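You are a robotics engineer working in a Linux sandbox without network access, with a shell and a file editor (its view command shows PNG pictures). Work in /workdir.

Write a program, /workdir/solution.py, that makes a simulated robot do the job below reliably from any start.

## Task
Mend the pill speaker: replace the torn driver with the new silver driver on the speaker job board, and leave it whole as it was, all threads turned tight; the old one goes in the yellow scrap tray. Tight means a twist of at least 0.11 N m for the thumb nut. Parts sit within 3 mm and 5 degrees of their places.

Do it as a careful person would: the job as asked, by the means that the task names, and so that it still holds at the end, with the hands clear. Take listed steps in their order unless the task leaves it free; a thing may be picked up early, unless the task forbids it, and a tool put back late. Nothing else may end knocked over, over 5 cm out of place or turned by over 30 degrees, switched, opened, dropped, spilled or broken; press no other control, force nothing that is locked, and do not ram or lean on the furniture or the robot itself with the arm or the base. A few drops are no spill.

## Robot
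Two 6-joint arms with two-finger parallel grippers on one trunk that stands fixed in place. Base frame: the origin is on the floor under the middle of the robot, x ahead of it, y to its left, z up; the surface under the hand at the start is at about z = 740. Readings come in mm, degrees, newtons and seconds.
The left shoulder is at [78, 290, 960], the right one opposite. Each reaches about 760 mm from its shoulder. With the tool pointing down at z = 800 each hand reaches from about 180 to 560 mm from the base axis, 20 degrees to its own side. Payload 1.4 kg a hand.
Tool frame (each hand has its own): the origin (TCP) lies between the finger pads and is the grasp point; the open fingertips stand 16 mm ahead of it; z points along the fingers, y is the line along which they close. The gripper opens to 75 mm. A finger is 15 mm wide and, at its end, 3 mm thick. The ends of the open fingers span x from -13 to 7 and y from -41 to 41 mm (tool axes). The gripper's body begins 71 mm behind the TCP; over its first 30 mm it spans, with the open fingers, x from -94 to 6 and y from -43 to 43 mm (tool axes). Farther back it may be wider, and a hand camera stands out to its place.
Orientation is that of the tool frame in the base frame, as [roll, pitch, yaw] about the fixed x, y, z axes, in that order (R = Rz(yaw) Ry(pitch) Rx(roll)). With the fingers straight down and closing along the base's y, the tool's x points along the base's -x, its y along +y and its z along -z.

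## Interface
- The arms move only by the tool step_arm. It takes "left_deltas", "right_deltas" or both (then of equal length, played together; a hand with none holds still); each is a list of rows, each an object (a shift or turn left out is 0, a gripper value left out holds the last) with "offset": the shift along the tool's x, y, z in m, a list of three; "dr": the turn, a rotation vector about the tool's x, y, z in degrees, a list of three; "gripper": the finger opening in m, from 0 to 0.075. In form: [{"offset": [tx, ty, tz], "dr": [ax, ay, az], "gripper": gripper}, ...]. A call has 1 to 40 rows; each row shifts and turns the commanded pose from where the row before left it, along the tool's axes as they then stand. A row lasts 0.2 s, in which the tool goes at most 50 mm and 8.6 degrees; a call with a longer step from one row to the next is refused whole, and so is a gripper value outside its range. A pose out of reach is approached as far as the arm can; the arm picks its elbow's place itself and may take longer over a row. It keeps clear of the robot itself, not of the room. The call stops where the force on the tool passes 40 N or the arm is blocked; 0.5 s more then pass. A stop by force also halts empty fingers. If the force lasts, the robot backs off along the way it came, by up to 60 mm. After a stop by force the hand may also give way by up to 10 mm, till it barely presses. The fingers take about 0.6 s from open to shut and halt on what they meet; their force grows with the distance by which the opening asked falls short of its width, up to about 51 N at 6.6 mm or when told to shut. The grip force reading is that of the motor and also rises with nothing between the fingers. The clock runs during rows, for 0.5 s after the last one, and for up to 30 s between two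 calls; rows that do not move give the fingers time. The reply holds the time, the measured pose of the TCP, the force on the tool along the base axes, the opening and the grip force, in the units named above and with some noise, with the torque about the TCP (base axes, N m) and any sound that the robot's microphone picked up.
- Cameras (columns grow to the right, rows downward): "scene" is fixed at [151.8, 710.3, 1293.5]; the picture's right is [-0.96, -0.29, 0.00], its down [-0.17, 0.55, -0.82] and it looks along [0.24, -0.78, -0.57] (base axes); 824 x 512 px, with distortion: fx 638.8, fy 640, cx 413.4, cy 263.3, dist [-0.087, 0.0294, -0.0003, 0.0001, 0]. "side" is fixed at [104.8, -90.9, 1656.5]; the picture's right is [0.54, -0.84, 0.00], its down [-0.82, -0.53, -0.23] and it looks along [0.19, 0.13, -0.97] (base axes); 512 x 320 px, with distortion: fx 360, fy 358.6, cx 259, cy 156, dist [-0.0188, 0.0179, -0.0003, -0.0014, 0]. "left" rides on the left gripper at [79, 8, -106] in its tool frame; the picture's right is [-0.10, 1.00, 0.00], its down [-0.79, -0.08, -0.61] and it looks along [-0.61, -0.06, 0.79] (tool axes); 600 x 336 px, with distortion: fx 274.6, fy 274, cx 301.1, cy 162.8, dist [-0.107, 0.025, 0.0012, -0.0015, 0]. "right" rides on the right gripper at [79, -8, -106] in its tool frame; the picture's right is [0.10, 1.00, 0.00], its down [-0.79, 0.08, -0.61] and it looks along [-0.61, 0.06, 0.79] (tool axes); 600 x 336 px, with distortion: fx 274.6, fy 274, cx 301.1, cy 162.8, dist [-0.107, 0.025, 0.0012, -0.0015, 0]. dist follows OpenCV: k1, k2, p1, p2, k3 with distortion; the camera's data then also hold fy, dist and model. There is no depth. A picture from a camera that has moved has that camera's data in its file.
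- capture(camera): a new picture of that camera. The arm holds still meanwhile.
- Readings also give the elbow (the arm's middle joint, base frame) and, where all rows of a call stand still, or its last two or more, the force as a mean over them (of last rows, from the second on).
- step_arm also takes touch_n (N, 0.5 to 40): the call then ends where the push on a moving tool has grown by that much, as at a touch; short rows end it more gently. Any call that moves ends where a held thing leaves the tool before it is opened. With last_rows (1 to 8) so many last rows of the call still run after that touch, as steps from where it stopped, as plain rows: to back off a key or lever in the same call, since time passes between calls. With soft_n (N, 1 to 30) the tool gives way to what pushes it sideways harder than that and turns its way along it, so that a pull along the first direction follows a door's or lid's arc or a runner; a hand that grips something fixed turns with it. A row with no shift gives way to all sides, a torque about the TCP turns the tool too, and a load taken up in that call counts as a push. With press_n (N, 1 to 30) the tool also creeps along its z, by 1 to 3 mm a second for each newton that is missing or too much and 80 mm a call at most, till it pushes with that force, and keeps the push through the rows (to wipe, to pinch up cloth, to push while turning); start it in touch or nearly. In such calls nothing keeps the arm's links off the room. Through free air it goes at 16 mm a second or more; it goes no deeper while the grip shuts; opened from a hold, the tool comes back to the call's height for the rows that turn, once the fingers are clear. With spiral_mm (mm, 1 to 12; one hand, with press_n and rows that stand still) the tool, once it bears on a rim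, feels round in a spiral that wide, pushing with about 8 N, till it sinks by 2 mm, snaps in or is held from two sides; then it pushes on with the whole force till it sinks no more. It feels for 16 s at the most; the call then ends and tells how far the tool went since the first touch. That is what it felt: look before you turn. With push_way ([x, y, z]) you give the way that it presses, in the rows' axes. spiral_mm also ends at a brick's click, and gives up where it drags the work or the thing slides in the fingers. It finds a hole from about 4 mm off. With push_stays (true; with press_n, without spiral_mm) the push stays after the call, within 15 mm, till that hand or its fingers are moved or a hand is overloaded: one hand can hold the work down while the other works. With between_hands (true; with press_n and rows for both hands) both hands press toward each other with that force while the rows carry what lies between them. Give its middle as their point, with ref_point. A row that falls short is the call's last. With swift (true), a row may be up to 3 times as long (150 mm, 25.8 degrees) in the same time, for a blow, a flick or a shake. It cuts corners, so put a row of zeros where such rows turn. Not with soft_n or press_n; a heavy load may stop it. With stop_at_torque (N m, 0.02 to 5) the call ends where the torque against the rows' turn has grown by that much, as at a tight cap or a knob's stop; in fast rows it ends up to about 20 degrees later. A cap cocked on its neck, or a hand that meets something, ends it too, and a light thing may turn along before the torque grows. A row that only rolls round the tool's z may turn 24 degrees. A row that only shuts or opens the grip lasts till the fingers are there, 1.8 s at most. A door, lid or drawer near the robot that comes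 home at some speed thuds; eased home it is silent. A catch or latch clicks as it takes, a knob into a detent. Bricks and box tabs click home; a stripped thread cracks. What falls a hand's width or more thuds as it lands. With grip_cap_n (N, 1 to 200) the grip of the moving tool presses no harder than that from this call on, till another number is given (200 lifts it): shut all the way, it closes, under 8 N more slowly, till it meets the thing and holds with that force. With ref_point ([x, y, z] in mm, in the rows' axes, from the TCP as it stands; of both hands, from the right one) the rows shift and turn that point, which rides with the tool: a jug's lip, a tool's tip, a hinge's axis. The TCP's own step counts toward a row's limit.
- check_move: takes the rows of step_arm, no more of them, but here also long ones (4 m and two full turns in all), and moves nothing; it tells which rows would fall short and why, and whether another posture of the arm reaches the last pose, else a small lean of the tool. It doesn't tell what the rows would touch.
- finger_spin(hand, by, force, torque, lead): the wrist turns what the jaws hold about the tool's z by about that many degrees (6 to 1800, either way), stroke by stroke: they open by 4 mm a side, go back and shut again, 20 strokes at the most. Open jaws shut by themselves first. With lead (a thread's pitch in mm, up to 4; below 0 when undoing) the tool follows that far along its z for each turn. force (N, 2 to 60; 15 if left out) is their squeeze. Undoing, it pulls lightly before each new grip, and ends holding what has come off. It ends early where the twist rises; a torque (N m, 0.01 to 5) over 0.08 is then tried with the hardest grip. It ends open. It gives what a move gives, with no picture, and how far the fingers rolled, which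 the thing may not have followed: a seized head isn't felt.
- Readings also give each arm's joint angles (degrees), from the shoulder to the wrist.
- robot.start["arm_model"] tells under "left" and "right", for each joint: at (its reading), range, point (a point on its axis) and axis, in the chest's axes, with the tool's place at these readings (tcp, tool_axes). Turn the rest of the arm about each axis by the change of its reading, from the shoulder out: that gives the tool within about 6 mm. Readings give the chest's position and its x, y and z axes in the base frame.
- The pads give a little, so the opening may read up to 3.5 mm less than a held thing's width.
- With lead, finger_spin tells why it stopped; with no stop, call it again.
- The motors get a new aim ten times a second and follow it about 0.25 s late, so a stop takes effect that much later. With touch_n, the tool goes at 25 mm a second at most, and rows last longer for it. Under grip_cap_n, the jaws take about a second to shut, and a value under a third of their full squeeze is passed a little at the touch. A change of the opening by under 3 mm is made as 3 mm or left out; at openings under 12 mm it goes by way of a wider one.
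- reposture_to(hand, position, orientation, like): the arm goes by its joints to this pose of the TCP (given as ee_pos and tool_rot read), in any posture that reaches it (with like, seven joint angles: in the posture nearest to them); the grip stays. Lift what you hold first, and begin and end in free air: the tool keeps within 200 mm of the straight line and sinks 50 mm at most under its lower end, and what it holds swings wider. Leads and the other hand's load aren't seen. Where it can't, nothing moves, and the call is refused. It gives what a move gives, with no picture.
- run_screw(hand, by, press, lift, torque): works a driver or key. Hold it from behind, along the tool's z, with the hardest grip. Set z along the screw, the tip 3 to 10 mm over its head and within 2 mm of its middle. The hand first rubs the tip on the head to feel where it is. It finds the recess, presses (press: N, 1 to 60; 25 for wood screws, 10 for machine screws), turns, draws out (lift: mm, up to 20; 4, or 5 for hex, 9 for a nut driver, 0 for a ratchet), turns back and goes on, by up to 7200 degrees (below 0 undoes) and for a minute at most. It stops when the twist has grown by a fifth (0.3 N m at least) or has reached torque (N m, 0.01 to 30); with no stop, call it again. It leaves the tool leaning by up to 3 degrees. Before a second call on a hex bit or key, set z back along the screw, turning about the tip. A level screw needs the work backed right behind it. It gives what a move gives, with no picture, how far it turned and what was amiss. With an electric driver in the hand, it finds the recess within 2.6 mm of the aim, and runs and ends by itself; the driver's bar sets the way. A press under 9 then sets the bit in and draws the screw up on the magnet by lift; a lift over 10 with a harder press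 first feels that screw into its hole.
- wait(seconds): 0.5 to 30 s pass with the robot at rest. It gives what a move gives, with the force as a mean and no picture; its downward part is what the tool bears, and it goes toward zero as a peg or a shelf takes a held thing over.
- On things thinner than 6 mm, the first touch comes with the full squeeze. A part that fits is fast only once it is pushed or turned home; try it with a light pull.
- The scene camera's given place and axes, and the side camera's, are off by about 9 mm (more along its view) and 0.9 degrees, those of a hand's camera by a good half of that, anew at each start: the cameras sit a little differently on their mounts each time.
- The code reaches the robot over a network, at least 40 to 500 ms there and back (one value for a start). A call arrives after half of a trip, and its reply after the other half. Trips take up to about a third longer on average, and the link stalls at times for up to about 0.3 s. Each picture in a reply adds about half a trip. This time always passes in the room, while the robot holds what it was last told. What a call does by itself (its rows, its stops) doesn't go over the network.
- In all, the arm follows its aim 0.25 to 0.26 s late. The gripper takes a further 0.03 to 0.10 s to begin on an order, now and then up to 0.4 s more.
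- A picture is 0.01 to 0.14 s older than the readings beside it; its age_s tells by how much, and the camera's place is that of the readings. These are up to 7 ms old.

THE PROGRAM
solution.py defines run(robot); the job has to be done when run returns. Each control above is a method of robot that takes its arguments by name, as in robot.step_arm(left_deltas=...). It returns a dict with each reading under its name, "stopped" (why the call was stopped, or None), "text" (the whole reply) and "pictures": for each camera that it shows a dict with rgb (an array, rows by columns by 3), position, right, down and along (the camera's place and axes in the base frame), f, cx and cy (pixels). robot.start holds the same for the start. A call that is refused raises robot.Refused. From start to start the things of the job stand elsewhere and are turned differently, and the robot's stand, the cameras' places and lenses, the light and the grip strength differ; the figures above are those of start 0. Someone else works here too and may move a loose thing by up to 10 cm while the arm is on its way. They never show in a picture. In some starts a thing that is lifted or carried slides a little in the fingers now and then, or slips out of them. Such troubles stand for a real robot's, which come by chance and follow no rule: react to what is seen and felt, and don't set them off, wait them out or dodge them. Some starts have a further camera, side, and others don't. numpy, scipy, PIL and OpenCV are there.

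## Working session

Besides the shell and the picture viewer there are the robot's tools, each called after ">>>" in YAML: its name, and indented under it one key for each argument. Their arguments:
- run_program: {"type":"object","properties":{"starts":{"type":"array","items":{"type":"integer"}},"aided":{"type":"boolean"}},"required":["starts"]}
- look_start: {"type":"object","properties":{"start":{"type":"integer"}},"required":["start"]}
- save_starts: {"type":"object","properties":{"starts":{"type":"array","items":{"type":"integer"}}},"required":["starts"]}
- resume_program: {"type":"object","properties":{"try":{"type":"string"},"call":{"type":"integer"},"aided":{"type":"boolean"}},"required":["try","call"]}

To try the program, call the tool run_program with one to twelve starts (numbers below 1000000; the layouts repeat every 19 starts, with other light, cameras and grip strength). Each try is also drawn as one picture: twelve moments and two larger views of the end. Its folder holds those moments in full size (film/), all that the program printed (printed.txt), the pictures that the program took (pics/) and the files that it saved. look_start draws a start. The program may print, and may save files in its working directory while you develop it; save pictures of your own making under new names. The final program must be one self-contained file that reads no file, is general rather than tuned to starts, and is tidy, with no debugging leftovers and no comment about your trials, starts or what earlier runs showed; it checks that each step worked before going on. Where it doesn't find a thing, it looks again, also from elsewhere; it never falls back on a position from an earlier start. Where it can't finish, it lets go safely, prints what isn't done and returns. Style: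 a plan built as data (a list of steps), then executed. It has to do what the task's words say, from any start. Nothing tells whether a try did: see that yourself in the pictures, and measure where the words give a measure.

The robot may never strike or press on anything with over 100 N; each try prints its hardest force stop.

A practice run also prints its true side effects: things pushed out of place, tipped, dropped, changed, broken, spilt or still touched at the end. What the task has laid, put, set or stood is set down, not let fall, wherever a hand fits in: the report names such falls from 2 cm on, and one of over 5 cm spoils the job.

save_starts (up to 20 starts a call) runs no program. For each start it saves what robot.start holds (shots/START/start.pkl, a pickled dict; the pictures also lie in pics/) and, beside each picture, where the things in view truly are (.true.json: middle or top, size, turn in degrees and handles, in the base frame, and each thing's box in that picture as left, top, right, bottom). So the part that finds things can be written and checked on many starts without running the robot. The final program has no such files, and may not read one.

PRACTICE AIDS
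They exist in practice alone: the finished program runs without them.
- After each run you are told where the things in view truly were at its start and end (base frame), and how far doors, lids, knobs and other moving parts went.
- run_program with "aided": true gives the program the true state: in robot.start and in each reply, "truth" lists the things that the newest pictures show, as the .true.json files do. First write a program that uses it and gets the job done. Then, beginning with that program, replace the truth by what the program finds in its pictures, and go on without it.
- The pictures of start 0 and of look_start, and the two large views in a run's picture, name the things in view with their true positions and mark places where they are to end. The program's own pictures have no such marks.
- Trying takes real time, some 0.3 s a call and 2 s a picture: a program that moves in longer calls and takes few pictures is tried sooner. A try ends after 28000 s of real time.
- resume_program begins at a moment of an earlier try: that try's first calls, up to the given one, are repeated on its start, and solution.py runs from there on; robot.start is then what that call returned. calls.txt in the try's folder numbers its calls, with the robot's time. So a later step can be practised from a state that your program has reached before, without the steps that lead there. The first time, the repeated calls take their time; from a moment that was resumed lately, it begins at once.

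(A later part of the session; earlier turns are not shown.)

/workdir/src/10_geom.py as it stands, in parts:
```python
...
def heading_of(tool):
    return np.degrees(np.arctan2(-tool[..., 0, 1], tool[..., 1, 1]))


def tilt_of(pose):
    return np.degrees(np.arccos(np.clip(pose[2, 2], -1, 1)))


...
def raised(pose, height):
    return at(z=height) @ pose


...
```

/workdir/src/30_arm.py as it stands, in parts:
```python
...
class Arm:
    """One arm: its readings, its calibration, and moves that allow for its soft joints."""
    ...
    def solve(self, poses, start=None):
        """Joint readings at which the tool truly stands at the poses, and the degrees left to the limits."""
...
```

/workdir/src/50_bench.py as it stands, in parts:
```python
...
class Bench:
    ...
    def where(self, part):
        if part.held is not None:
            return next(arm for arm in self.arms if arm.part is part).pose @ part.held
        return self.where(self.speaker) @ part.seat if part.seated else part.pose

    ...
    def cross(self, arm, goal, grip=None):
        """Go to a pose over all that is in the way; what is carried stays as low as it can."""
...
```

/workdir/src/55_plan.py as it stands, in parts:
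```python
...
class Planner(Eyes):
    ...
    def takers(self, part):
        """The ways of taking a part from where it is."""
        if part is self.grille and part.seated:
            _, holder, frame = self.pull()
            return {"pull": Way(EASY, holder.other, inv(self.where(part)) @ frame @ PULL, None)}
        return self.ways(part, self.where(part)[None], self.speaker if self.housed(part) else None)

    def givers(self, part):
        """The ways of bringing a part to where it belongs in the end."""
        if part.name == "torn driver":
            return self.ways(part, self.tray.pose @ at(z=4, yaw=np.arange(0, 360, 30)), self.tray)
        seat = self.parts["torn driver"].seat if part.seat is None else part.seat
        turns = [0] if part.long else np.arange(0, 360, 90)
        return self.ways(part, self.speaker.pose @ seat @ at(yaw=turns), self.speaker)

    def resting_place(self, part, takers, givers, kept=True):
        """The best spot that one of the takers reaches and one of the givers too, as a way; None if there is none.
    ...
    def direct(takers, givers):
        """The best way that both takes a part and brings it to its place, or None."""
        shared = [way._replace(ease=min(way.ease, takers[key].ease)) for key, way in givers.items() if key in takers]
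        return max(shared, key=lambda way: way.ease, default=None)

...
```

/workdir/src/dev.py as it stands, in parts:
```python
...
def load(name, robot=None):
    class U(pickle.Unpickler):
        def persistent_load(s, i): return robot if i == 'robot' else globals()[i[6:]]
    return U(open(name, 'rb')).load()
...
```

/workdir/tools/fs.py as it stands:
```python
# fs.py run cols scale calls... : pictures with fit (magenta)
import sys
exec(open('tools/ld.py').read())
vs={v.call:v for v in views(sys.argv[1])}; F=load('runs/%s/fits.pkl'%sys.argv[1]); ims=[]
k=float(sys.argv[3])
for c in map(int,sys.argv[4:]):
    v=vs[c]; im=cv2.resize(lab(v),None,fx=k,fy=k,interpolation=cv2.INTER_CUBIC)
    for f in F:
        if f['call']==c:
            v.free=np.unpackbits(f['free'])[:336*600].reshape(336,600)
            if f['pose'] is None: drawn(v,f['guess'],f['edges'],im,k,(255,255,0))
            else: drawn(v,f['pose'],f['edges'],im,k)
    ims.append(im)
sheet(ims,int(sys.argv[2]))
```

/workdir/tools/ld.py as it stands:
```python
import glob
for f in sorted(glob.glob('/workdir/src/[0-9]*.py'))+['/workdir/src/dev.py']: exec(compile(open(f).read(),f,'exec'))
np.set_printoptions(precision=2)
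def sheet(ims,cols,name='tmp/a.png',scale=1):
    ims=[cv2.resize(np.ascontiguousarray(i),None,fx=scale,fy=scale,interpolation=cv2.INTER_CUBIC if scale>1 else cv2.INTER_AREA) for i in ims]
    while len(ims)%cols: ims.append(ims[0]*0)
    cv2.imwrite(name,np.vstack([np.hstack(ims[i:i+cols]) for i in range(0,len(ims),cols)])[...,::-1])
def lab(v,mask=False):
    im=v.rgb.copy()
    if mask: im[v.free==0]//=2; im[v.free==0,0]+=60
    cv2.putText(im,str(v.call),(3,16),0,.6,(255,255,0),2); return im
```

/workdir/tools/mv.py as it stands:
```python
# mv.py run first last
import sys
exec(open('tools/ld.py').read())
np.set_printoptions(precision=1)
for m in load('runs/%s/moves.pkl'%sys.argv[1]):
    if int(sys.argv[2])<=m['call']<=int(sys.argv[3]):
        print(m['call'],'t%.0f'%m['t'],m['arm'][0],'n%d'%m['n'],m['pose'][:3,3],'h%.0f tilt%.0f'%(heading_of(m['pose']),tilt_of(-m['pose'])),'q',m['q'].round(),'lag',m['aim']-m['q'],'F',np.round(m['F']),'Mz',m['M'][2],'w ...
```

```bash
cd /workdir && sed -n 148,158p runs/067_start35/log.txt | cut -c1-200; echo; sed -n 142,152p runs/067_start29/log.txt | cut -c1-200;  sed -n 174,184p runs/067_start29/log.txt | cut -c1-200; sed -n 234,240p runs/067_start29/log.txt | cut -c1-200; echo; sed -n 122,128p runs/067_start22/log.txt | cut -c1-200; echo; sed -n 234,241p runs/067_start20/log.txt | cut -c1-200; cat src/10_geom.py | sed -n 60,130p
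```

```text
    -> 20 cpu 0.2
  pick c301 t644 torn driver left ease 20
      c303 l speaker  [447.8 146.  747.4] 90.2 d [ 3.2  4.5 -1.6  0.4  0.   0.1] ag 0.79
      c308 l torn driver (held)  [448.2 192.5 762.8] 90.2 d [ 0.1 -1.3  1.7 -0.2  0.2 -0. ] ag 0.91
  put c309 t661 left [409.1 -74.4 753. ] 52 tray
      c311 l torn driver (held)  [405.4 -76.6 768.6] 51.9 d [-0.6 -0.2 -1.5 -1.1  0.7  0.2] ag 0.64
      c311 l tray  [418.  -74.1 746.8] 52.1 d [ 8.9  0.3 -2.2 -0.1  0.   0.3] ag 0.73
   TROUBLE the left arm can't reach [420. -74. 828.]  @ scrap:1961/put:1590/let_go:1564/move:678/path:650/lead:622
  regroup c315 t673
      c315 reset left lag [ 0.2  1.7 -0.7  0.7 -0.1 -0.4]
      c317 reset right lag [ 0.1 -0.2  0.3  0.1  0.4  0.1]

  reallot c298 t645
    -> 13.94870364879825 cpu 0.5
  pick c298 t645 gasket left ease 14
      c300 l speaker  [374.7   2.3 749.6] 61.3 d [-0.3 -0.9  0.6 -0.2  0.   0.4] ag 0.81
      c307 l gasket (held)  [373.4   3.  785.1] 61.2 d [-0.1  0.5 -0.3 -0.5  0.6 -0.1] ag 0.85
  put c308 t665 left [460.2 -51.2 749. ] 60
      c310 l gasket (held)  [457.  -52.4 766.8] 60.3 d [ 0.  -0.7 -0.4  0.2 -0.4 -0.1] ag 0.83
   TROUBLE the left arm can't reach [458. -50. 810.]  @ take_out:1951/set_aside:1603/put:1590/let_go:1564/move:678/path:650/lead:622
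  regroup c314 t675
      c314 reset left lag [ 0.  -1.5  0.3  0.2  0.1  0.1]
      c316 reset right lag [-0.4 -0.7  1.5 -1.6 -1.5 -0.8]
==== s10 call 362 t 752 cpu 57
# put the torn driver into the scrap tray
  reallot c362 t752
    -> 20 cpu 0.2
  pick c362 t752 torn driver left ease 7
      c364 l speaker  [373.6   2.6 749.2] 61.0 d [-0.7 -0.9  0.2  0.  -0.  -0.5] ag 0.75
      c369 l torn driver (held)  [396.9  44.5 762.8] 60.7 d [ 0.2  0.3  0.1 -0.1 -0.1 -0.3] ag 0.93
  put c370 t768 left [558.  112.8 753. ] -135 tray
   TROUBLE the left arm can't reach [559. 113. 806.]  @ scrap:1961/put:1573/travel:939/cross:958/move:678/path:650/lead:622
  regroup c370 t768
      c370 reset left lag [ 0.3 -1.6 -0.5  0.2  0.6  0.4]
  reallot c462 t929
    -> 20 cpu 0.0
  fit c462 t929 gasket
  pick c462 t929 gasket left ease 13
   TROUBLE the left arm can't reach [457. -50. 804.]  @ fetch:1612/pick:1526/travel:939/cross:958/move:678/path:650/lead:622
  regroup c462 t929
      c462 reset left lag [ 0.4 -1.  -1.   0.9  0.8  0.5]

==== s07 call 282 t 538 cpu 42
# take the clamp plate out
  reallot c282 t538
    -> 20 cpu 0.9
  pick c282 t538 plate left ease 20
   TROUBLE the left arm can't reach [471. 157. 851.]  @ take_out:1949/pick:1526/travel:939/cross:958/move:678/path:650/lead:622
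  regroup c282 t538

  reallot c443 t892
    -> 20 cpu 0.0
  screw c443 t892 second nut
  start_nut c443 t892 second nut
  pick c443 t892 second nut left ease 20
   TROUBLE the left arm can't reach [534. 385. 805.]  @ fetch:1612/pick:1526/travel:939/cross:958/move:678/path:650/lead:622
  regroup c443 t892
      c443 reset left lag [-0.   1.8 -1.9  1.1  0.2 -0.2]
def levelled(pose, z):
    return at(pose[0, 3], pose[1, 3], z, yaw_of(pose))


def raised(pose, height):
    return at(z=height) @ pose


def placed(pose, points):
    return np.asarray(points, float) @ pose[:3, :3].T + pose[:3, 3]


def gap(start, end):
    """Shift and rotation vector from one pose to another, along the base axes."""
    turn = end[..., :3, :3] @ np.swapaxes(start[..., :3, :3], -1, -2)
    vector = Rotation.from_matrix(turn.reshape(-1, 3, 3)).as_rotvec(degrees=True)
    return np.concatenate([end[..., :3, 3] - start[..., :3, 3], vector.reshape(turn.shape[:-1])], -1)


def nudged(pose, step):
    """The pose moved by a step as gap gives it."""
    turn = Rotation.from_rotvec(step[3:], degrees=True).as_matrix()
    return pose_of(pose[:3, 3] + step[:3], turn @ pose[:3, :3])


def wrapped(angle, period=360.0):
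    return (angle + period / 2) % period - period / 2


class Chain:
    """The six moving joints of an arm, as the robot's own model gives them."""
    USED = [0, 1, 3, 4, 5, 6]

    def __init__(self, model, chest):
        self.zero = np.array(model["at"])[self.USED]
        self.low, self.high = np.array(model["range"])[self.USED].T
        self.points = placed(chest, model["point"])[self.USED]
        axes = np.array(model["axis"])[self.USED] @ chest[:3, :3].T
        self.axes = axes / norm(axes, axis=1)[:, None]
        self.tool = chest @ pose_of(model["tcp"], Rotation.from_matrix(np.array(model["tool_axes"]).T).as_matrix())
        self.twists = np.zeros((6, 4, 4))
        for twist, axis, point in zip(self.twists, self.axes, self.points):
            twist[:3, :3], twist[:3, 3] = np.cross(np.eye(3), axis), np.cross(point, axis)

    def forward(self, joints):
        """Tool pose and its change per degree of each joint; joints may be a stack."""
        angles = np.radians(joints - self.zero)[..., None, None]
        pose, axes, points = np.broadcast_to(np.eye(4), angles.shape[:-3] + (4, 4)), [], []
        for k, twist in enumerate(self.twists):
            axes.append(pose[..., :3, :3] @ self.axes[k])
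            points.append(pose[..., :3, :3] @ self.points[k] + pose[..., :3, 3])
            angle = angles[..., k, :, :]
            pose = pose @ (np.eye(4) + np.sin(angle) * twist + (1 - np.cos(angle)) * (twist @ twist))
        pose = pose @ self.tool
        axes, points = np.stack(axes, -2), np.stack(points, -2)
        shifts = np.radians(np.cross(axes, pose[..., None, :3, 3] - points))
        return pose, np.swapaxes(np.concatenate([shifts, axes], -1), -1, -2)

    def inverse(self, goal, joints, rounds=12):
        """Joints for a pose, found from the given ones on, and how far they miss it."""
        weight = np.array([1, 1, 1, 3, 3, 3.0])
        joints = np.broadcast_to(joints, goal.shape[:-2] + (6,)).astype(float)
        for _ in range(rounds):
            pose, slope = self.forward(joints)
            miss, slope = gap(pose, goal) * weight, slope * weight[:, None]
            if abs(miss).max() < 1e-3:
                break
            back = np.swapaxes(slope, -1, -2)
            step = np.linalg.solve(back @ slope + 0.003 * np.eye(6), back @ miss[..., None])[..., 0]
            joints = joints + step / np.maximum(1, abs(step).max(-1, keepdims=True) / 25)
        return joints, norm(miss, axis=-1)
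```

```bash
cd /workdir && cat > tools/t40.py <<'EOF'
exec(open('tools/ld.py').read())
np.set_printoptions(precision=1, linewidth=200)
class Stop(Exception): pass
def probe(run, pkl, f):
    b = load('runs/%s/%s.pkl' % (run, pkl))
    for a in b.arms: a.robot=None
    def lead(self, poses):
        poses=np.array(poses)
        joints, room = self.solve(poses)
        for p,j,r in zip(poses,joints,room): print('  ',p[:3,3],'h%.0f tilt%.0f'%(heading_of(p),tilt_of(-p)),j,'%.0f'%r)
        raise Stop
    old=Arm.lead; Arm.lead=lead
    try: f(b)
    except Stop: pass
    Arm.lead=old
    return b
def pk(name):
    def f(b):
        part=b.parts[name]
        way=b.direct(b.takers(part), b.givers(part)) if name!='plate' else b.resting_place(part,b.takers(part),b.givers(part))
        print(way.arm.side, way.ease, way.arm.chain.low, way.arm.chain.high, way.arm.errors)
        b.cross(way.arm, raised(b.where(part)@way.grasp, part.hover))
    return f
Arm.reset=lambda s:None
probe('067_start22','s07',pk('plate'))
probe('067_start20','s14',pk('second nut'))
probe('067_start29','s12',pk('gasket'))
EOF
python tools/t40.py | head -100
```

```text
left 20.0 [-148.  -88.    2.  -88.    2. -118.] [173. 118. 175.  88. 178. 118.] [[ 0.5  0.2  0.4  0.4  0.4 -0.1]
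 [ 0.  -0.3 -0.2 -0.6 -0.8 -0. ]
 [ 0.3  0.  -0.   0.3 -1.1 -0.6]]
   [561.9 136.1 812.1] h76 tilt1 [12.9 70.8 31.3 76.2 88.6 89.5] 12
   [561.9 136.1 852.7] h76 tilt1 [12.9 62.1 40.1 75.7 88.6 89.6] -90
   [555.5 137.6 855.4] h69 tilt1 [12.9 61.9 39.7 76.4 88.5 83.1] -90
   [549.  139.1 858.2] h63 tilt1 [13.  68.2 26.3 84.  88.5 76.6] -90
   [542.5 140.6 858.1] h56 tilt1 [13.2 80.1  2.  96.6 88.5 70.2] -90
   [536.1 142.1 858.1] h50 tilt1 [13.4 79.9  2.3 96.6 88.5 64. ] -90
   [529.6 143.6 858.1] h43 tilt1 [13.7 69.5 23.3 85.9 88.6 57.7] 2
   [523.2 145.1 858.1] h37 tilt0 [14.1 66.3 29.7 82.8 88.6 51.6] 5
   [516.7 146.5 858. ] h30 tilt0 [14.5 64.3 33.7 80.9 88.6 45.4] 7
   [510.2 148.  858. ] h24 tilt0 [14.9 62.4 37.3 79.2 88.6 39.4] 9
   [503.8 149.5 858. ] h17 tilt0 [15.4 60.6 40.8 77.6 88.7 33.4] 10
   [497.3 151.  857.9] h10 tilt0 [16.  58.8 44.2 76.  88.7 27.4] 12
   [490.9 152.5 857.9] h4 tilt0 [16.6 57.  47.7 74.4 88.8 21.5] 14
   [484.4 154.  857.9] h-3 tilt0 [17.2 55.1 51.2 72.7 88.8 15.6] 15
   [477.9 155.5 857.8] h-9 tilt0 [17.9 53.2 54.7 71.1 88.8  9.7] 17
   [471.5 157.  857.8] h-16 tilt0 [18.6 51.3 58.2 69.5 88.9  3.9] 18
   [471.5 157.  850.7] h-16 tilt0 [18.6 51.5 59.4 68.1 88.9  3.9] 20
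left 20.0 [-148.  -88.    2.  -88.    2. -118.] [173. 118. 175.  88. 178. 118.] [[ 0.7  0.9  0.5  1.6 -0.1 -0.4]
 [-0.   0.   0.  -0.1 -0.1  0. ]
 [ 1.1  0.2 -0.   0.1 -0.9 -0.4]]
   [499.8 180.  851.9] h-15 tilt1 [15.2 54.4 52.9 67.3 89.3  1.7] 21
   [499.8 180.  865.3] h-15 tilt1 [15.2 54.7 49.4 70.6 89.3  1.6] 17
   [506.6 220.9 865.2] h-12 tilt1 [10.1 53.5 51.6 69.6 89.5 -0.6] 18
   [513.4 261.9 864.9] h-10 tilt0 [ 4.9 54.2 50.5 70.1 89.6 -2.9] 18
   [520.1 302.9 864.8] h-7 tilt0 [-0.2 56.8 45.6 72.4 89.8 -5.1] 16
   [526.9 343.9 855.4] h-4 tilt0 [-5.1 62.  38.  74.9 90.  -7.1] 13
   [533.7 384.8 846. ] h-1 tilt0 [ -9.8  89.6 -16.  100.9  90.2  -8.9] -90
   [533.7 384.8 804.9] h-1 tilt0 [-9.8 68.2 37.3 69.3 90.2 -8.9] 19
left 12.808567669314122 [-148.  -88.    2.  -88.    2. -118.] [173. 118. 175.  88. 178. 118.] [[-0.3  0.8  1.1  0.4  0.   0.5]
 [-0.   0.3 -0.2 -0.6  0.2 -0. ]
 [ 0.5  0.   0.2  0.1 -1.  -0.1]]
   [401.8  44.4 835.3] h-118 tilt2 [ 43.5  38.8  85.2  51.8  89.7 -76.3] 36
   [401.8  44.4 856.3] h-118 tilt2 [ 43.4  37.2  82.7  55.8  89.7 -76.4] 32
   [404.   40.8 856.3] h-111 tilt2 [ 43.5  39.4  79.1  57.4  89.9 -69.5] 31
   [406.1  37.1 856.2] h-105 tilt2 [ 43.4  41.6  75.4  59.1  90.1 -62.7] 29
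   [408.3  33.5 856.1] h-98 tilt2 [ 43.3  43.8  71.5  60.9  90.3 -55.9] 27
   [410.4  29.8 856.1] h-91 tilt2 [ 43.1  46.1  67.5  62.8  90.5 -49.3] 25
   [412.5  26.2 856. ] h-84 tilt2 [ 42.8  48.5  63.3  64.8  90.6 -42.7] 23
   [414.7  22.5 855.9] h-77 tilt2 [ 42.5  50.9  59.1  66.9  90.7 -36.1] 21
   [416.8  18.9 855.9] h-70 tilt2 [ 42.1  53.3  54.6  69.1  90.7 -29.6] 19
   [419.   15.2 855.8] h-63 tilt1 [ 41.7  55.8  50.1  71.4  90.8 -23.1] 17
   [421.1  11.6 855.7] h-56 tilt1 [ 41.3  58.3  45.3  73.8  90.8 -16.7] 14
   [423.2   7.9 855.7] h-50 tilt1 [ 40.9  61.   40.2  76.5  90.7 -10.3] 12
   [425.4   4.3 855.6] h-43 tilt1 [40.4 64.2 34.1 79.6 90.7 -3.8] 8
   [427.5   0.6 855.6] h-36 tilt1 [39.7 80.5  0.8 96.7 90.6  2.3] -90
   [429.7  -3.  854.4] h-29 tilt1 [39.2 68.6 25.6 83.9 90.5  8.7] -90
   [431.8  -6.7 854.2] h-22 tilt1 [ 39.1  89.2 -16.4 104.9  90.4  15.5] -90
   [433.9 -10.3 854.3] h-15 tilt1 [38.7 63.7 36.1 78.4 90.3 21.9] -90
   [436.1 -14.  854.3] h-8 tilt1 [38.3 63.9 36.  78.5 90.2 28.4] -90
   [438.2 -17.6 854.4] h-1 tilt1 [37.9 63.9 35.9 78.5 90.1 34.9] -90
   [440.3 -21.3 854.4] h5 tilt1 [37.6 64.  35.9 78.5 89.9 41.5] -90
   [442.5 -24.9 854.5] h12 tilt1 [37.3 64.  35.9 78.5 89.8 48.1] -90
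   [444.6 -28.6 854.6] h19 tilt0 [37.1 63.9 35.9 78.5 89.7 54.7] -90
   [446.8 -32.2 854.6] h26 tilt0 [37.  63.9 36.  78.4 89.6 61.4] -90
   [448.9 -35.9 853.4] h33 tilt0 [36.9 63.8 36.3 78.1 89.5 68.2] -90
   [451.  -39.5 852.2] h40 tilt0 [36.9 61.7 40.7 75.5 89.4 75.1] -90
   [453.2 -43.2 825.6] h47 tilt0 [36.7 84.1  0.6 93.4 89.4 81.8] -90
   [455.3 -46.8 824.4] h53 tilt0 [36.7 82.9  3.2 91.9 89.3 88.7] -14
   [457.5 -50.5 813.1] h60 tilt0 [37.3 68.4 35.6 73.9 89.3 96.1] 14
   [457.5 -50.5 804.2] h60 tilt0 [37.3 68.4 37.6 71.9 89.3 96.1] 16
```

```bash
cd /workdir && sed -n 228,250p runs/067_start35/log.txt | cut -c1-200; python tools/mv.py 067_start35 440 462 | cut -c1-230; python tools/fs.py 067_start35 2 1.5 444 448 451 454 2>&1 | tail -1
```

```text
      c434 wiggle 2.0 dz 0.2 h -0.5
      c435 wiggle 1.2 dz -0.0 h -0.5
      c440 l plate  [447.5 144.7 789.6] 90.1 d [-0.8 -0.9  1.   0.  -1.5 -0.1] ag 0.62
    T: housing [449.0, 139.0, 776.0] -89.0 0; silv [448.0, 187.0, 775.0] -89.0 0; silv [449.0, 91.0, 775.0] -89.0 0; gasket [449.0, 140.0, 787.0] -89.0 0; plate [449.0, 140.0, 796.0] -89.0 0; nut [478
==== s14 call 440 t 924 cpu 57
# screw the second thumb nut tight
  reallot c440 t924
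    -> 20 cpu 0.0
  screw c440 t924 second nut
  start_nut c440 t924 second nut
  pick c440 t924 second nut left ease 20
      c442 l second nut  [456.4 322.4 748.6] -0.1 d [ 0.8  0.3 -0.2  0.  -0.  -0. ] ag 0.89
      c445 l second nut  [456.4 322.5 748.4] -0.0 d [ 0.1  0.1 -0.3 -0.   0.   0. ] ag 0.93
      c448 l second nut (held)  [456.8 322.8 747.5] -0.1 d [ 0.1  0.8 -0.  -0.  -0.  -0. ] ag 0.88
  insert c449 t940 left [-92.8   0.   50. ] -113
      c451 l second nut (held)  [457.5  74.4 819.2] -22.5 d [ 0.1 -0.2 -6.3  0.   0.  -0. ] ag 0.68
      c451 l speaker  [449.  144.3 748.6] 90.1 d [ 0.8 -1.2 -0.4  0.1 -0.  -0.1] ag 0.77
      c455 l second nut (held)  [449.1  50.3 808.3] -22.5 d [ 0.1 -0.2  0.3  0.  -0.   0. ] ag 0.72
      c459 l second nut NONE [449.4  62.6 798. ] 90.1 d [ 0.3 11.2  0.   0.   0.   0. ] ag 0.29
   TROUBLE the second nut isn't on its stud  @ put_in:1968/screw:1885/swing_back:1832/see_nut:1815
  regroup c459 t964
      c461 reset right lag [-0.1  0.3  0.   0.3  0.1 -0.3]
  search c463 t969 speaker
441 t929 l n18 [455.3 323.2 804.1] h90 tilt1 q [-10.  34. 102.  41.  90.  83.] lag [-0.2  0.5  1.2 -1.1  0.4  0.7] F [-0.  0.  2.] Mz -0.06 w 42.6 travel/cross 
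443 t932 l n7 [457.8 324.2 783.6] h90 tilt0 q [-10.  36. 103.  36.  89.  83.] lag [ 0.5  0.7  1.2 -0.8  0.8  1. ] F [-0.  1.  2.] Mz -0.1 w 42.6 fetch/pick/approach 
444 t934 l n7 [456.2 321.9 783. ] h90 tilt0 q [ -9.  36. 104.  36.  90.  83.] lag [ 0.4  0.9  0.9 -0.5  0.8  1. ] F [-1.  0.  2.] Mz -0.07 w 42.6 fetch/pick/approach 
446 t936 l n5 [456.2 321.7 764.2] h90 tilt0 q [ -9.  38. 105.  32.  90.  83.] lag [ 0.4  1.5  1.3 -1.7  0.8  1. ] F [-1.  1.  6.] Mz -0.03 w 42.2 fetch/pick/onward 
447 t938 l n1 [456.4 321.6 764.2] h90 tilt0 q [ -9.  38. 105.  32.  90.  83.] lag [ 0.4  1.5  1.2 -1.5  0.8  0.9] F [-2.  0.  6.] Mz -0.06 w 19.8 pick/close_on/grip 
449 t940 l n6 [456.1 321.  776.3] h90 tilt0 q [ -9.  37. 104.  35.  90.  83.] lag [ 0.1 -1.9 -0.4  0.5  0.4  0.6] F [ 0.  1. -4.] Mz -0.04 w 19.8 fetch/pick 
450 t944 l n17 [456.3  73.5 841.7] h67 tilt0 q [25. 42. 78. 55. 89. 96.] lag [ 0.1  1.1 -0.8  0.6 -0.4  0.6] F [-7.  2. -2.] Mz -0.06 w 18.6 travel/cross 
452 t946 l n3 [447.1  49.5 842. ] h67 tilt0 q [29. 42. 77. 56. 89. 99.] lag [ 0.1  1.3 -1.2  1.1  0.6  0.7] F [-7.  4.  0.] Mz -0.06 w 18.6 insert 
453 t949 l n7 [449.4  52.2 831.3] h67 tilt0 q [29. 43. 78. 54. 90. 99.] lag [ 0.4  1.3  0.7 -0.6  0.5  1. ] F [0. 1. 3.] Mz -0.05 w 18.6 insert/approach 
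454 t951 l n7 [448.   49.8 830.5] h67 tilt0 q [29. 43. 78. 54. 89. 99.] lag [ 0.4  1.4  0.6 -0.6  0.7  1. ] F [0. 1. 3.] Mz -0.03 w 18.6 insert/approach 
456 t953 l n5 [446.7  50.1 818.6] h67 tilt0 q [29. 44. 80. 51. 89. 99.] lag [ 0.4  1.7  0.4 -0.7  0.7  1. ] F [-1.  2.  4.] Mz -0.05 w 18.6 insert/onward 
457 t960 l n31 [448.3  53.6 819.2] h-139 tilt0 q [ 39.  44.  80.  52.  89. -97.] lag [-0.2 -0.5  1.1 -0.7 -1.1 -2.1] F [ 5. -4.  3.] Mz 0.04 w 18.9 start_nut/stroke 
458 t964 l n15 [448.3  53.4 815.4] h75 tilt0 q [ 29.  43.  82.  50.  89. 106.] lag [ 0.3 -1.7  0.2 -0.1  0.5  1.4] F [ 8. -3. -2.] Mz -0.02 w 35.8 screw/swing_back/stroke 
461 t966 l n1 [448.4  52.4 814.2] h75 tilt0 q [ 29.  43.  82.  50.  89. 107.] lag [ 0.   0.  -0.3  0.1  0.  -0.2] F [-1.  1. -1.] Mz -0.01 w 49.9 free_hands/grip 
KeyError: 444
```

```bash
cd /workdir && python tools/fs.py 067_start35 2 1.5 448 451 455 459 2>&1 | tail -1
```

```text
(no output)
```

View /workdir/tmp/a.png

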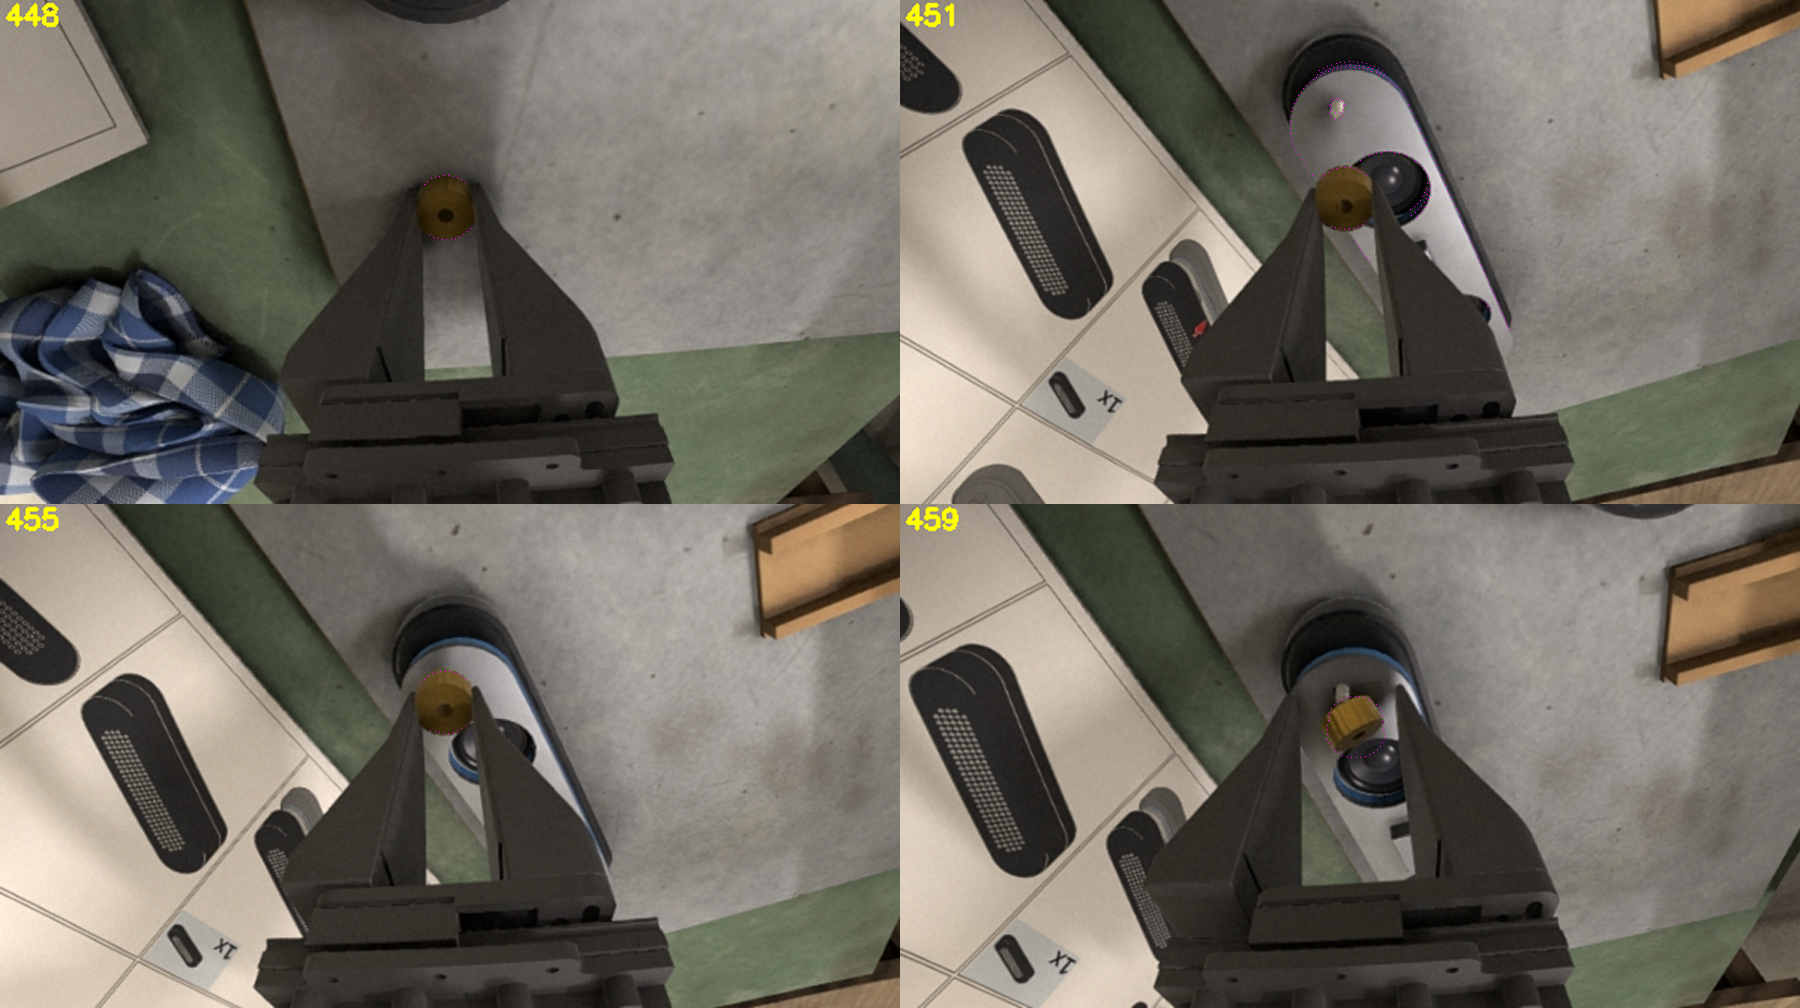

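```bash
cd /workdir && sed -n 222,234p runs/067_start20/log.txt | cut -c1-260; sed -n 240,288p runs/067_start20/log.txt | cut -c1-170 | grep -v "^    ->\|search\|survey"
```

```text
      c431 wiggle 1.2 dz 0.3 h 12.0
      c432 wiggle 2.2 dz 0.0 h 12.1
      c433 wiggle 3.2 dz -7.9 h 4.2
      c434 wiggle 0.0 dz -2.4 h 1.8
      c435 wiggle 0.8 dz -1.8 h -0.0
      c436 wiggle 1.4 dz -0.0 h -0.1
      c437 wiggle 2.0 dz -0.4 h -0.5
      c438 wiggle 1.2 dz -0.3 h -0.7
      c443 l plate  [499.8 179.5 792.5] 73.5 d [-1.7  3.8  2.3 -1.9 -2.3 -0.9] ag 0.46
    T: housing [502.0, 177.0, 776.0] -106.0 0; silv [515.0, 223.0, 775.0] 165.0 0; silv [490.0, 131.0, 775.0] -105.0 0; gasket [502.0, 176.0, 789.0] -106.0 3; plate [501.0, 176.0, 798.0] -106.0 3; nut [572.0, 343.0, 754.0] -53.0 0; nut [533.0, 384.0, 754.0] 31
==== s14 call 443 t 892 cpu 60
# screw the second thumb nut tight
  reallot c443 t892
  regroup c443 t892
      c443 reset left lag [-0.   1.8 -1.9  1.1  0.2 -0.2]
      c445 reset right lag [ 0.2  0.2  0.3 -0.   0.1  0.4]
      c451 r grille  [453.8 -14.3 748. ] 14.9 d [-0.9 -0.6 -1.  -0.2  0.2  0.3] ag 0.00
  reallot c481 t948
  screw c481 t948 second nut
  start_nut c481 t948 second nut
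  pick c481 t948 second nut left ease 20
      c484 l second nut  [535.1 384.9 748.6] -0.8 d [ 1.6  0.7 -0.2  0.  -0.   0. ] ag 0.94
      c487 l second nut  [535.3 385.2 748.4] -0.8 d [ 0.2  0.2 -0.2  0.  -0.   0.1] ag 0.95
      c490 l second nut (held)  [535.5 383.2 748. ] -0.7 d [ 0.7 -0.  -0.   0.   0.  -0. ] ag 0.84
  insert c491 t965 left [-92.8   0.   50. ] -1
      c493 l second nut (held)  [475.6 113.6 820.7] 72.6 d [ 0.  -0.  -0.9  0.  -0.  -0. ] ag 0.56
      c493 l speaker  [500.4 177.  750.6] 74.3 d [ 3.3 -1.5  1.6  0.  -0.1  0.3] ag 0.64
      c497 l second nut (held)  [474.9  87.1 810. ] 73.2 d [ 0.2 -0.   0.6  0.   0.   0. ] ag 0.80
      c501 l second nut  [466.7  83.9 800. ] 74.3 d [-8.6 -3.8 -0.   0.   0.   0. ] ag 0.40
      c504 l second nut NONE [471.1  80.6 799.6] 74.3 d [ 4.4 -3.3  0.   0.   0.   0. ] ag 0.00
   TROUBLE the second nut isn't on its stud  @ put_in:1968/screw:1895/swing_back:1832/see_nut:1815
  regroup c504 t996
      c506 reset right lag [-0.2  0.   0.1  0.6  0.4 -0.7]
      c513 r grille  [452.8 -13.4 747.9] 15.0 d [-1.   0.9 -1.1 -0.3  0.2  0.2] ag 0.00
  reallot c543 t1059
  screw c543 t1059 second nut
      c546 l speaker  [499.4 177.2 749.8] 74.1 d [ 1.6 -0.4  0.8  0.1  0.   0.2] ag 0.45
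      c548 l second nut NONE [472.7  81.2 798.7] 74.1 d [-1.3 -6.7 -0.   0.   0.   0. ] ag 0.00
   TROUBLE the second nut isn't on its stud  @ put_in:1968/screw:1882/over_nut:1824/see_nut:1815
==== end call 548 t 1070 cpu 67
```

```bash
cd /workdir && sed -n 196,222p runs/067_start20/log.txt | cut -c1-260; python tools/mv.py 067_start20 490 504 | cut -c1-200; python tools/fs.py 067_start20 2 1.5 443 493 497 501 2>&1 | tail -1
```

```text
      c394 l gasket (held)  [409.3 260.4 749.9] 89.8 d [-0.2 -0.8  1.3  0.4  0.5  0.1] ag 0.82
  insert c395 t765 left [ 0.   0.  35.7] 0
      c397 l gasket (held)  [445.7 204.7 826. ] 74.4 d [ 0.1  0.2 -0.3  0.7  0.2 -0. ] ag 0.57
      c397 l speaker  [501.9 177.4 747.1] 73.8 d [-0.8 -1.2 -1.9 -0.3  0.2 -0.5] ag 0.75
      c402 l gasket (held)  [502.4 177.5 805.3] 73.5 d [ 0.2  0.4 -1.3 -0.8  0.3 -0. ] ag 0.74
      c404 wiggle 0.0 dz 0.6 h 3.2
      c405 wiggle 0.8 dz -1.2 h 2.1
      c406 wiggle 1.4 dz -0.1 h 2.0
      c407 wiggle 2.0 dz -0.2 h 1.8
      c408 wiggle 1.2 dz 0.5 h 2.3
      c413 l gasket  [500.9 178.7 787.1] 74.0 d [-1.   1.1  4.2 -2.5 -0.6  0.3] ag 0.88
    T: housing [502.0, 177.0, 776.0] -106.0 0; silv [515.0, 223.0, 775.0] 164.0 0; silv [490.0, 131.0, 775.0] -106.0 0; gasket [501.0, 177.0, 789.0] -106.0 1; plate [342.0, 272.0, 755.0] -91.0 0; nut [572.0, 343.0, 754.0] -53.0 0; nut [533.0, 384.0, 754.0] 31.
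==== s13 call 413 t 811 cpu 57
# put the clamp plate back
  reallot c413 t811
    -> 20 cpu 0.0
  fit c413 t811 plate
  pick c413 t811 plate left ease 20
      c415 l plate  [341.3 275.1 748.8] 89.2 d [ 1.   0.5 -0.3  0.1 -0.1  0.1] ag 0.60
      c417 l plate  [340.8 274.8 748.4] 89.2 d [-0.5 -0.3 -0.4  0.  -0.1  0. ] ag 0.71
      c420 l plate (held)  [341.  275.4 748.5] 89.4 d [ 0.  -0.1 -0.6  0.5 -0.1  0.2] ag 0.71
  insert c421 t823 left [ 0.   0.  40.7] 0
      c423 l plate (held)  [533.8 169.5 831.4] 73.4 d [ 0.2  0.1 -0.1 -0.5 -0.2 -0.3] ag 0.72
      c423 l speaker  [501.7 175.6 749.5] 74.4 d [-0.2 -1.7  0.5 -0.2 -0.2  0.7] ag 0.61
      c428 l plate (held)  [500.9 175.8 810.1] 74.4 d [-0.1 -0.1  0.1  0.1 -0.2 -0. ] ag 0.67
      c430 wiggle 0.0 dz 0.6 h 11.8
      c431 wiggle 1.2 dz 0.3 h 12.0
491 t965 l n6 [538.3 382.7 780.1] h-1 tilt1 q [-9. 70. 40. 65. 90. -9.] lag [ 0.2 -2.  -0.1  0.3  0.5  0.2] F [-0. -0. -2.] Mz -0.02 w 19.1 fetch/pick 
492 t969 l n19 [476.6 115.  837.1] h73 tilt1 q [19. 42. 78. 55. 91. 94.] lag [ 0.1 -1.8  0.5 -0.7  0.4  0.5] F [ 6. -2. -2.] Mz -0.04 w 19.1 travel/cross 
494 t971 l n3 [475.5  87.9 839.3] h73 tilt1 q [23. 43. 76. 56. 91. 97.] lag [ 0.1  1.1 -0.7  0.5  0.3  0.6] F [-7.  4.  0.] Mz -0.02 w 19.1 insert 
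495 t973 l n7 [475.7  90.5 826.2] h73 tilt0 q [23. 44. 78. 53. 90. 98.] lag [ 0.3  1.3  0.5 -0.5  0.6  0.6] F [-0.  1.  4.] Mz -0.03 w 19.1 insert/approach 
496 t975 l n7 [475.5  88.8 826.5] h73 tilt1 q [23. 44. 77. 54. 91. 98.] lag [ 0.3  1.   0.9 -0.9  0.5  0.5] F [-0.  1.  1.] Mz -0.06 w 19.1 insert/approach 
498 t978 l n5 [476.6  87.4 817. ] h73 tilt1 q [23. 45. 78. 52. 91. 98.] lag [ 0.2  1.1  1.6 -1.6  0.5  0.2] F [ 4. -1.  8.] Mz -0.05 w 18.5 insert/onward 
499 t984 l n31 [473.7  92.5 817.5] h-133 tilt1 q [ 33.  44.  80.  52.  90. -98.] lag [ 0.  -0.8  1.1 -0.8 -1.4 -2.3] F [ 5. -3.  3.] Mz 0.07 w 18.9 start_nut/stroke 
500 t988 l n15 [473.   86.5 817.1] h80 tilt1 q [ 23.  44.  81.  51.  90. 105.] lag [ 0.  -1.8  0.8 -0.8  0.4  1.1] F [ 7. -2. -1.] Mz -0.06 w 35.9 screw/swing_back/stroke 
502 t992 l n15 [477.4  88.7 814.9] h-135 tilt1 q [  33.   45.   79.   52.   90. -100.] lag [-0.2 -2.   1.3 -1.2 -0.4 -1.3] F [ 6. -4. -0.] Mz 0.08 w 18.1 screw/stroke 
503 t996 l n15 [460.3  82.1 816.7] h79 tilt1 q [ 24.  42.  84.  50.  90. 105.] lag [ 0.1 -1.8  0.8 -0.9  0.5  1.3] F [ 7. -3. -2.] Mz -0.03 w 36.1 screw/swing_back/stroke 
```

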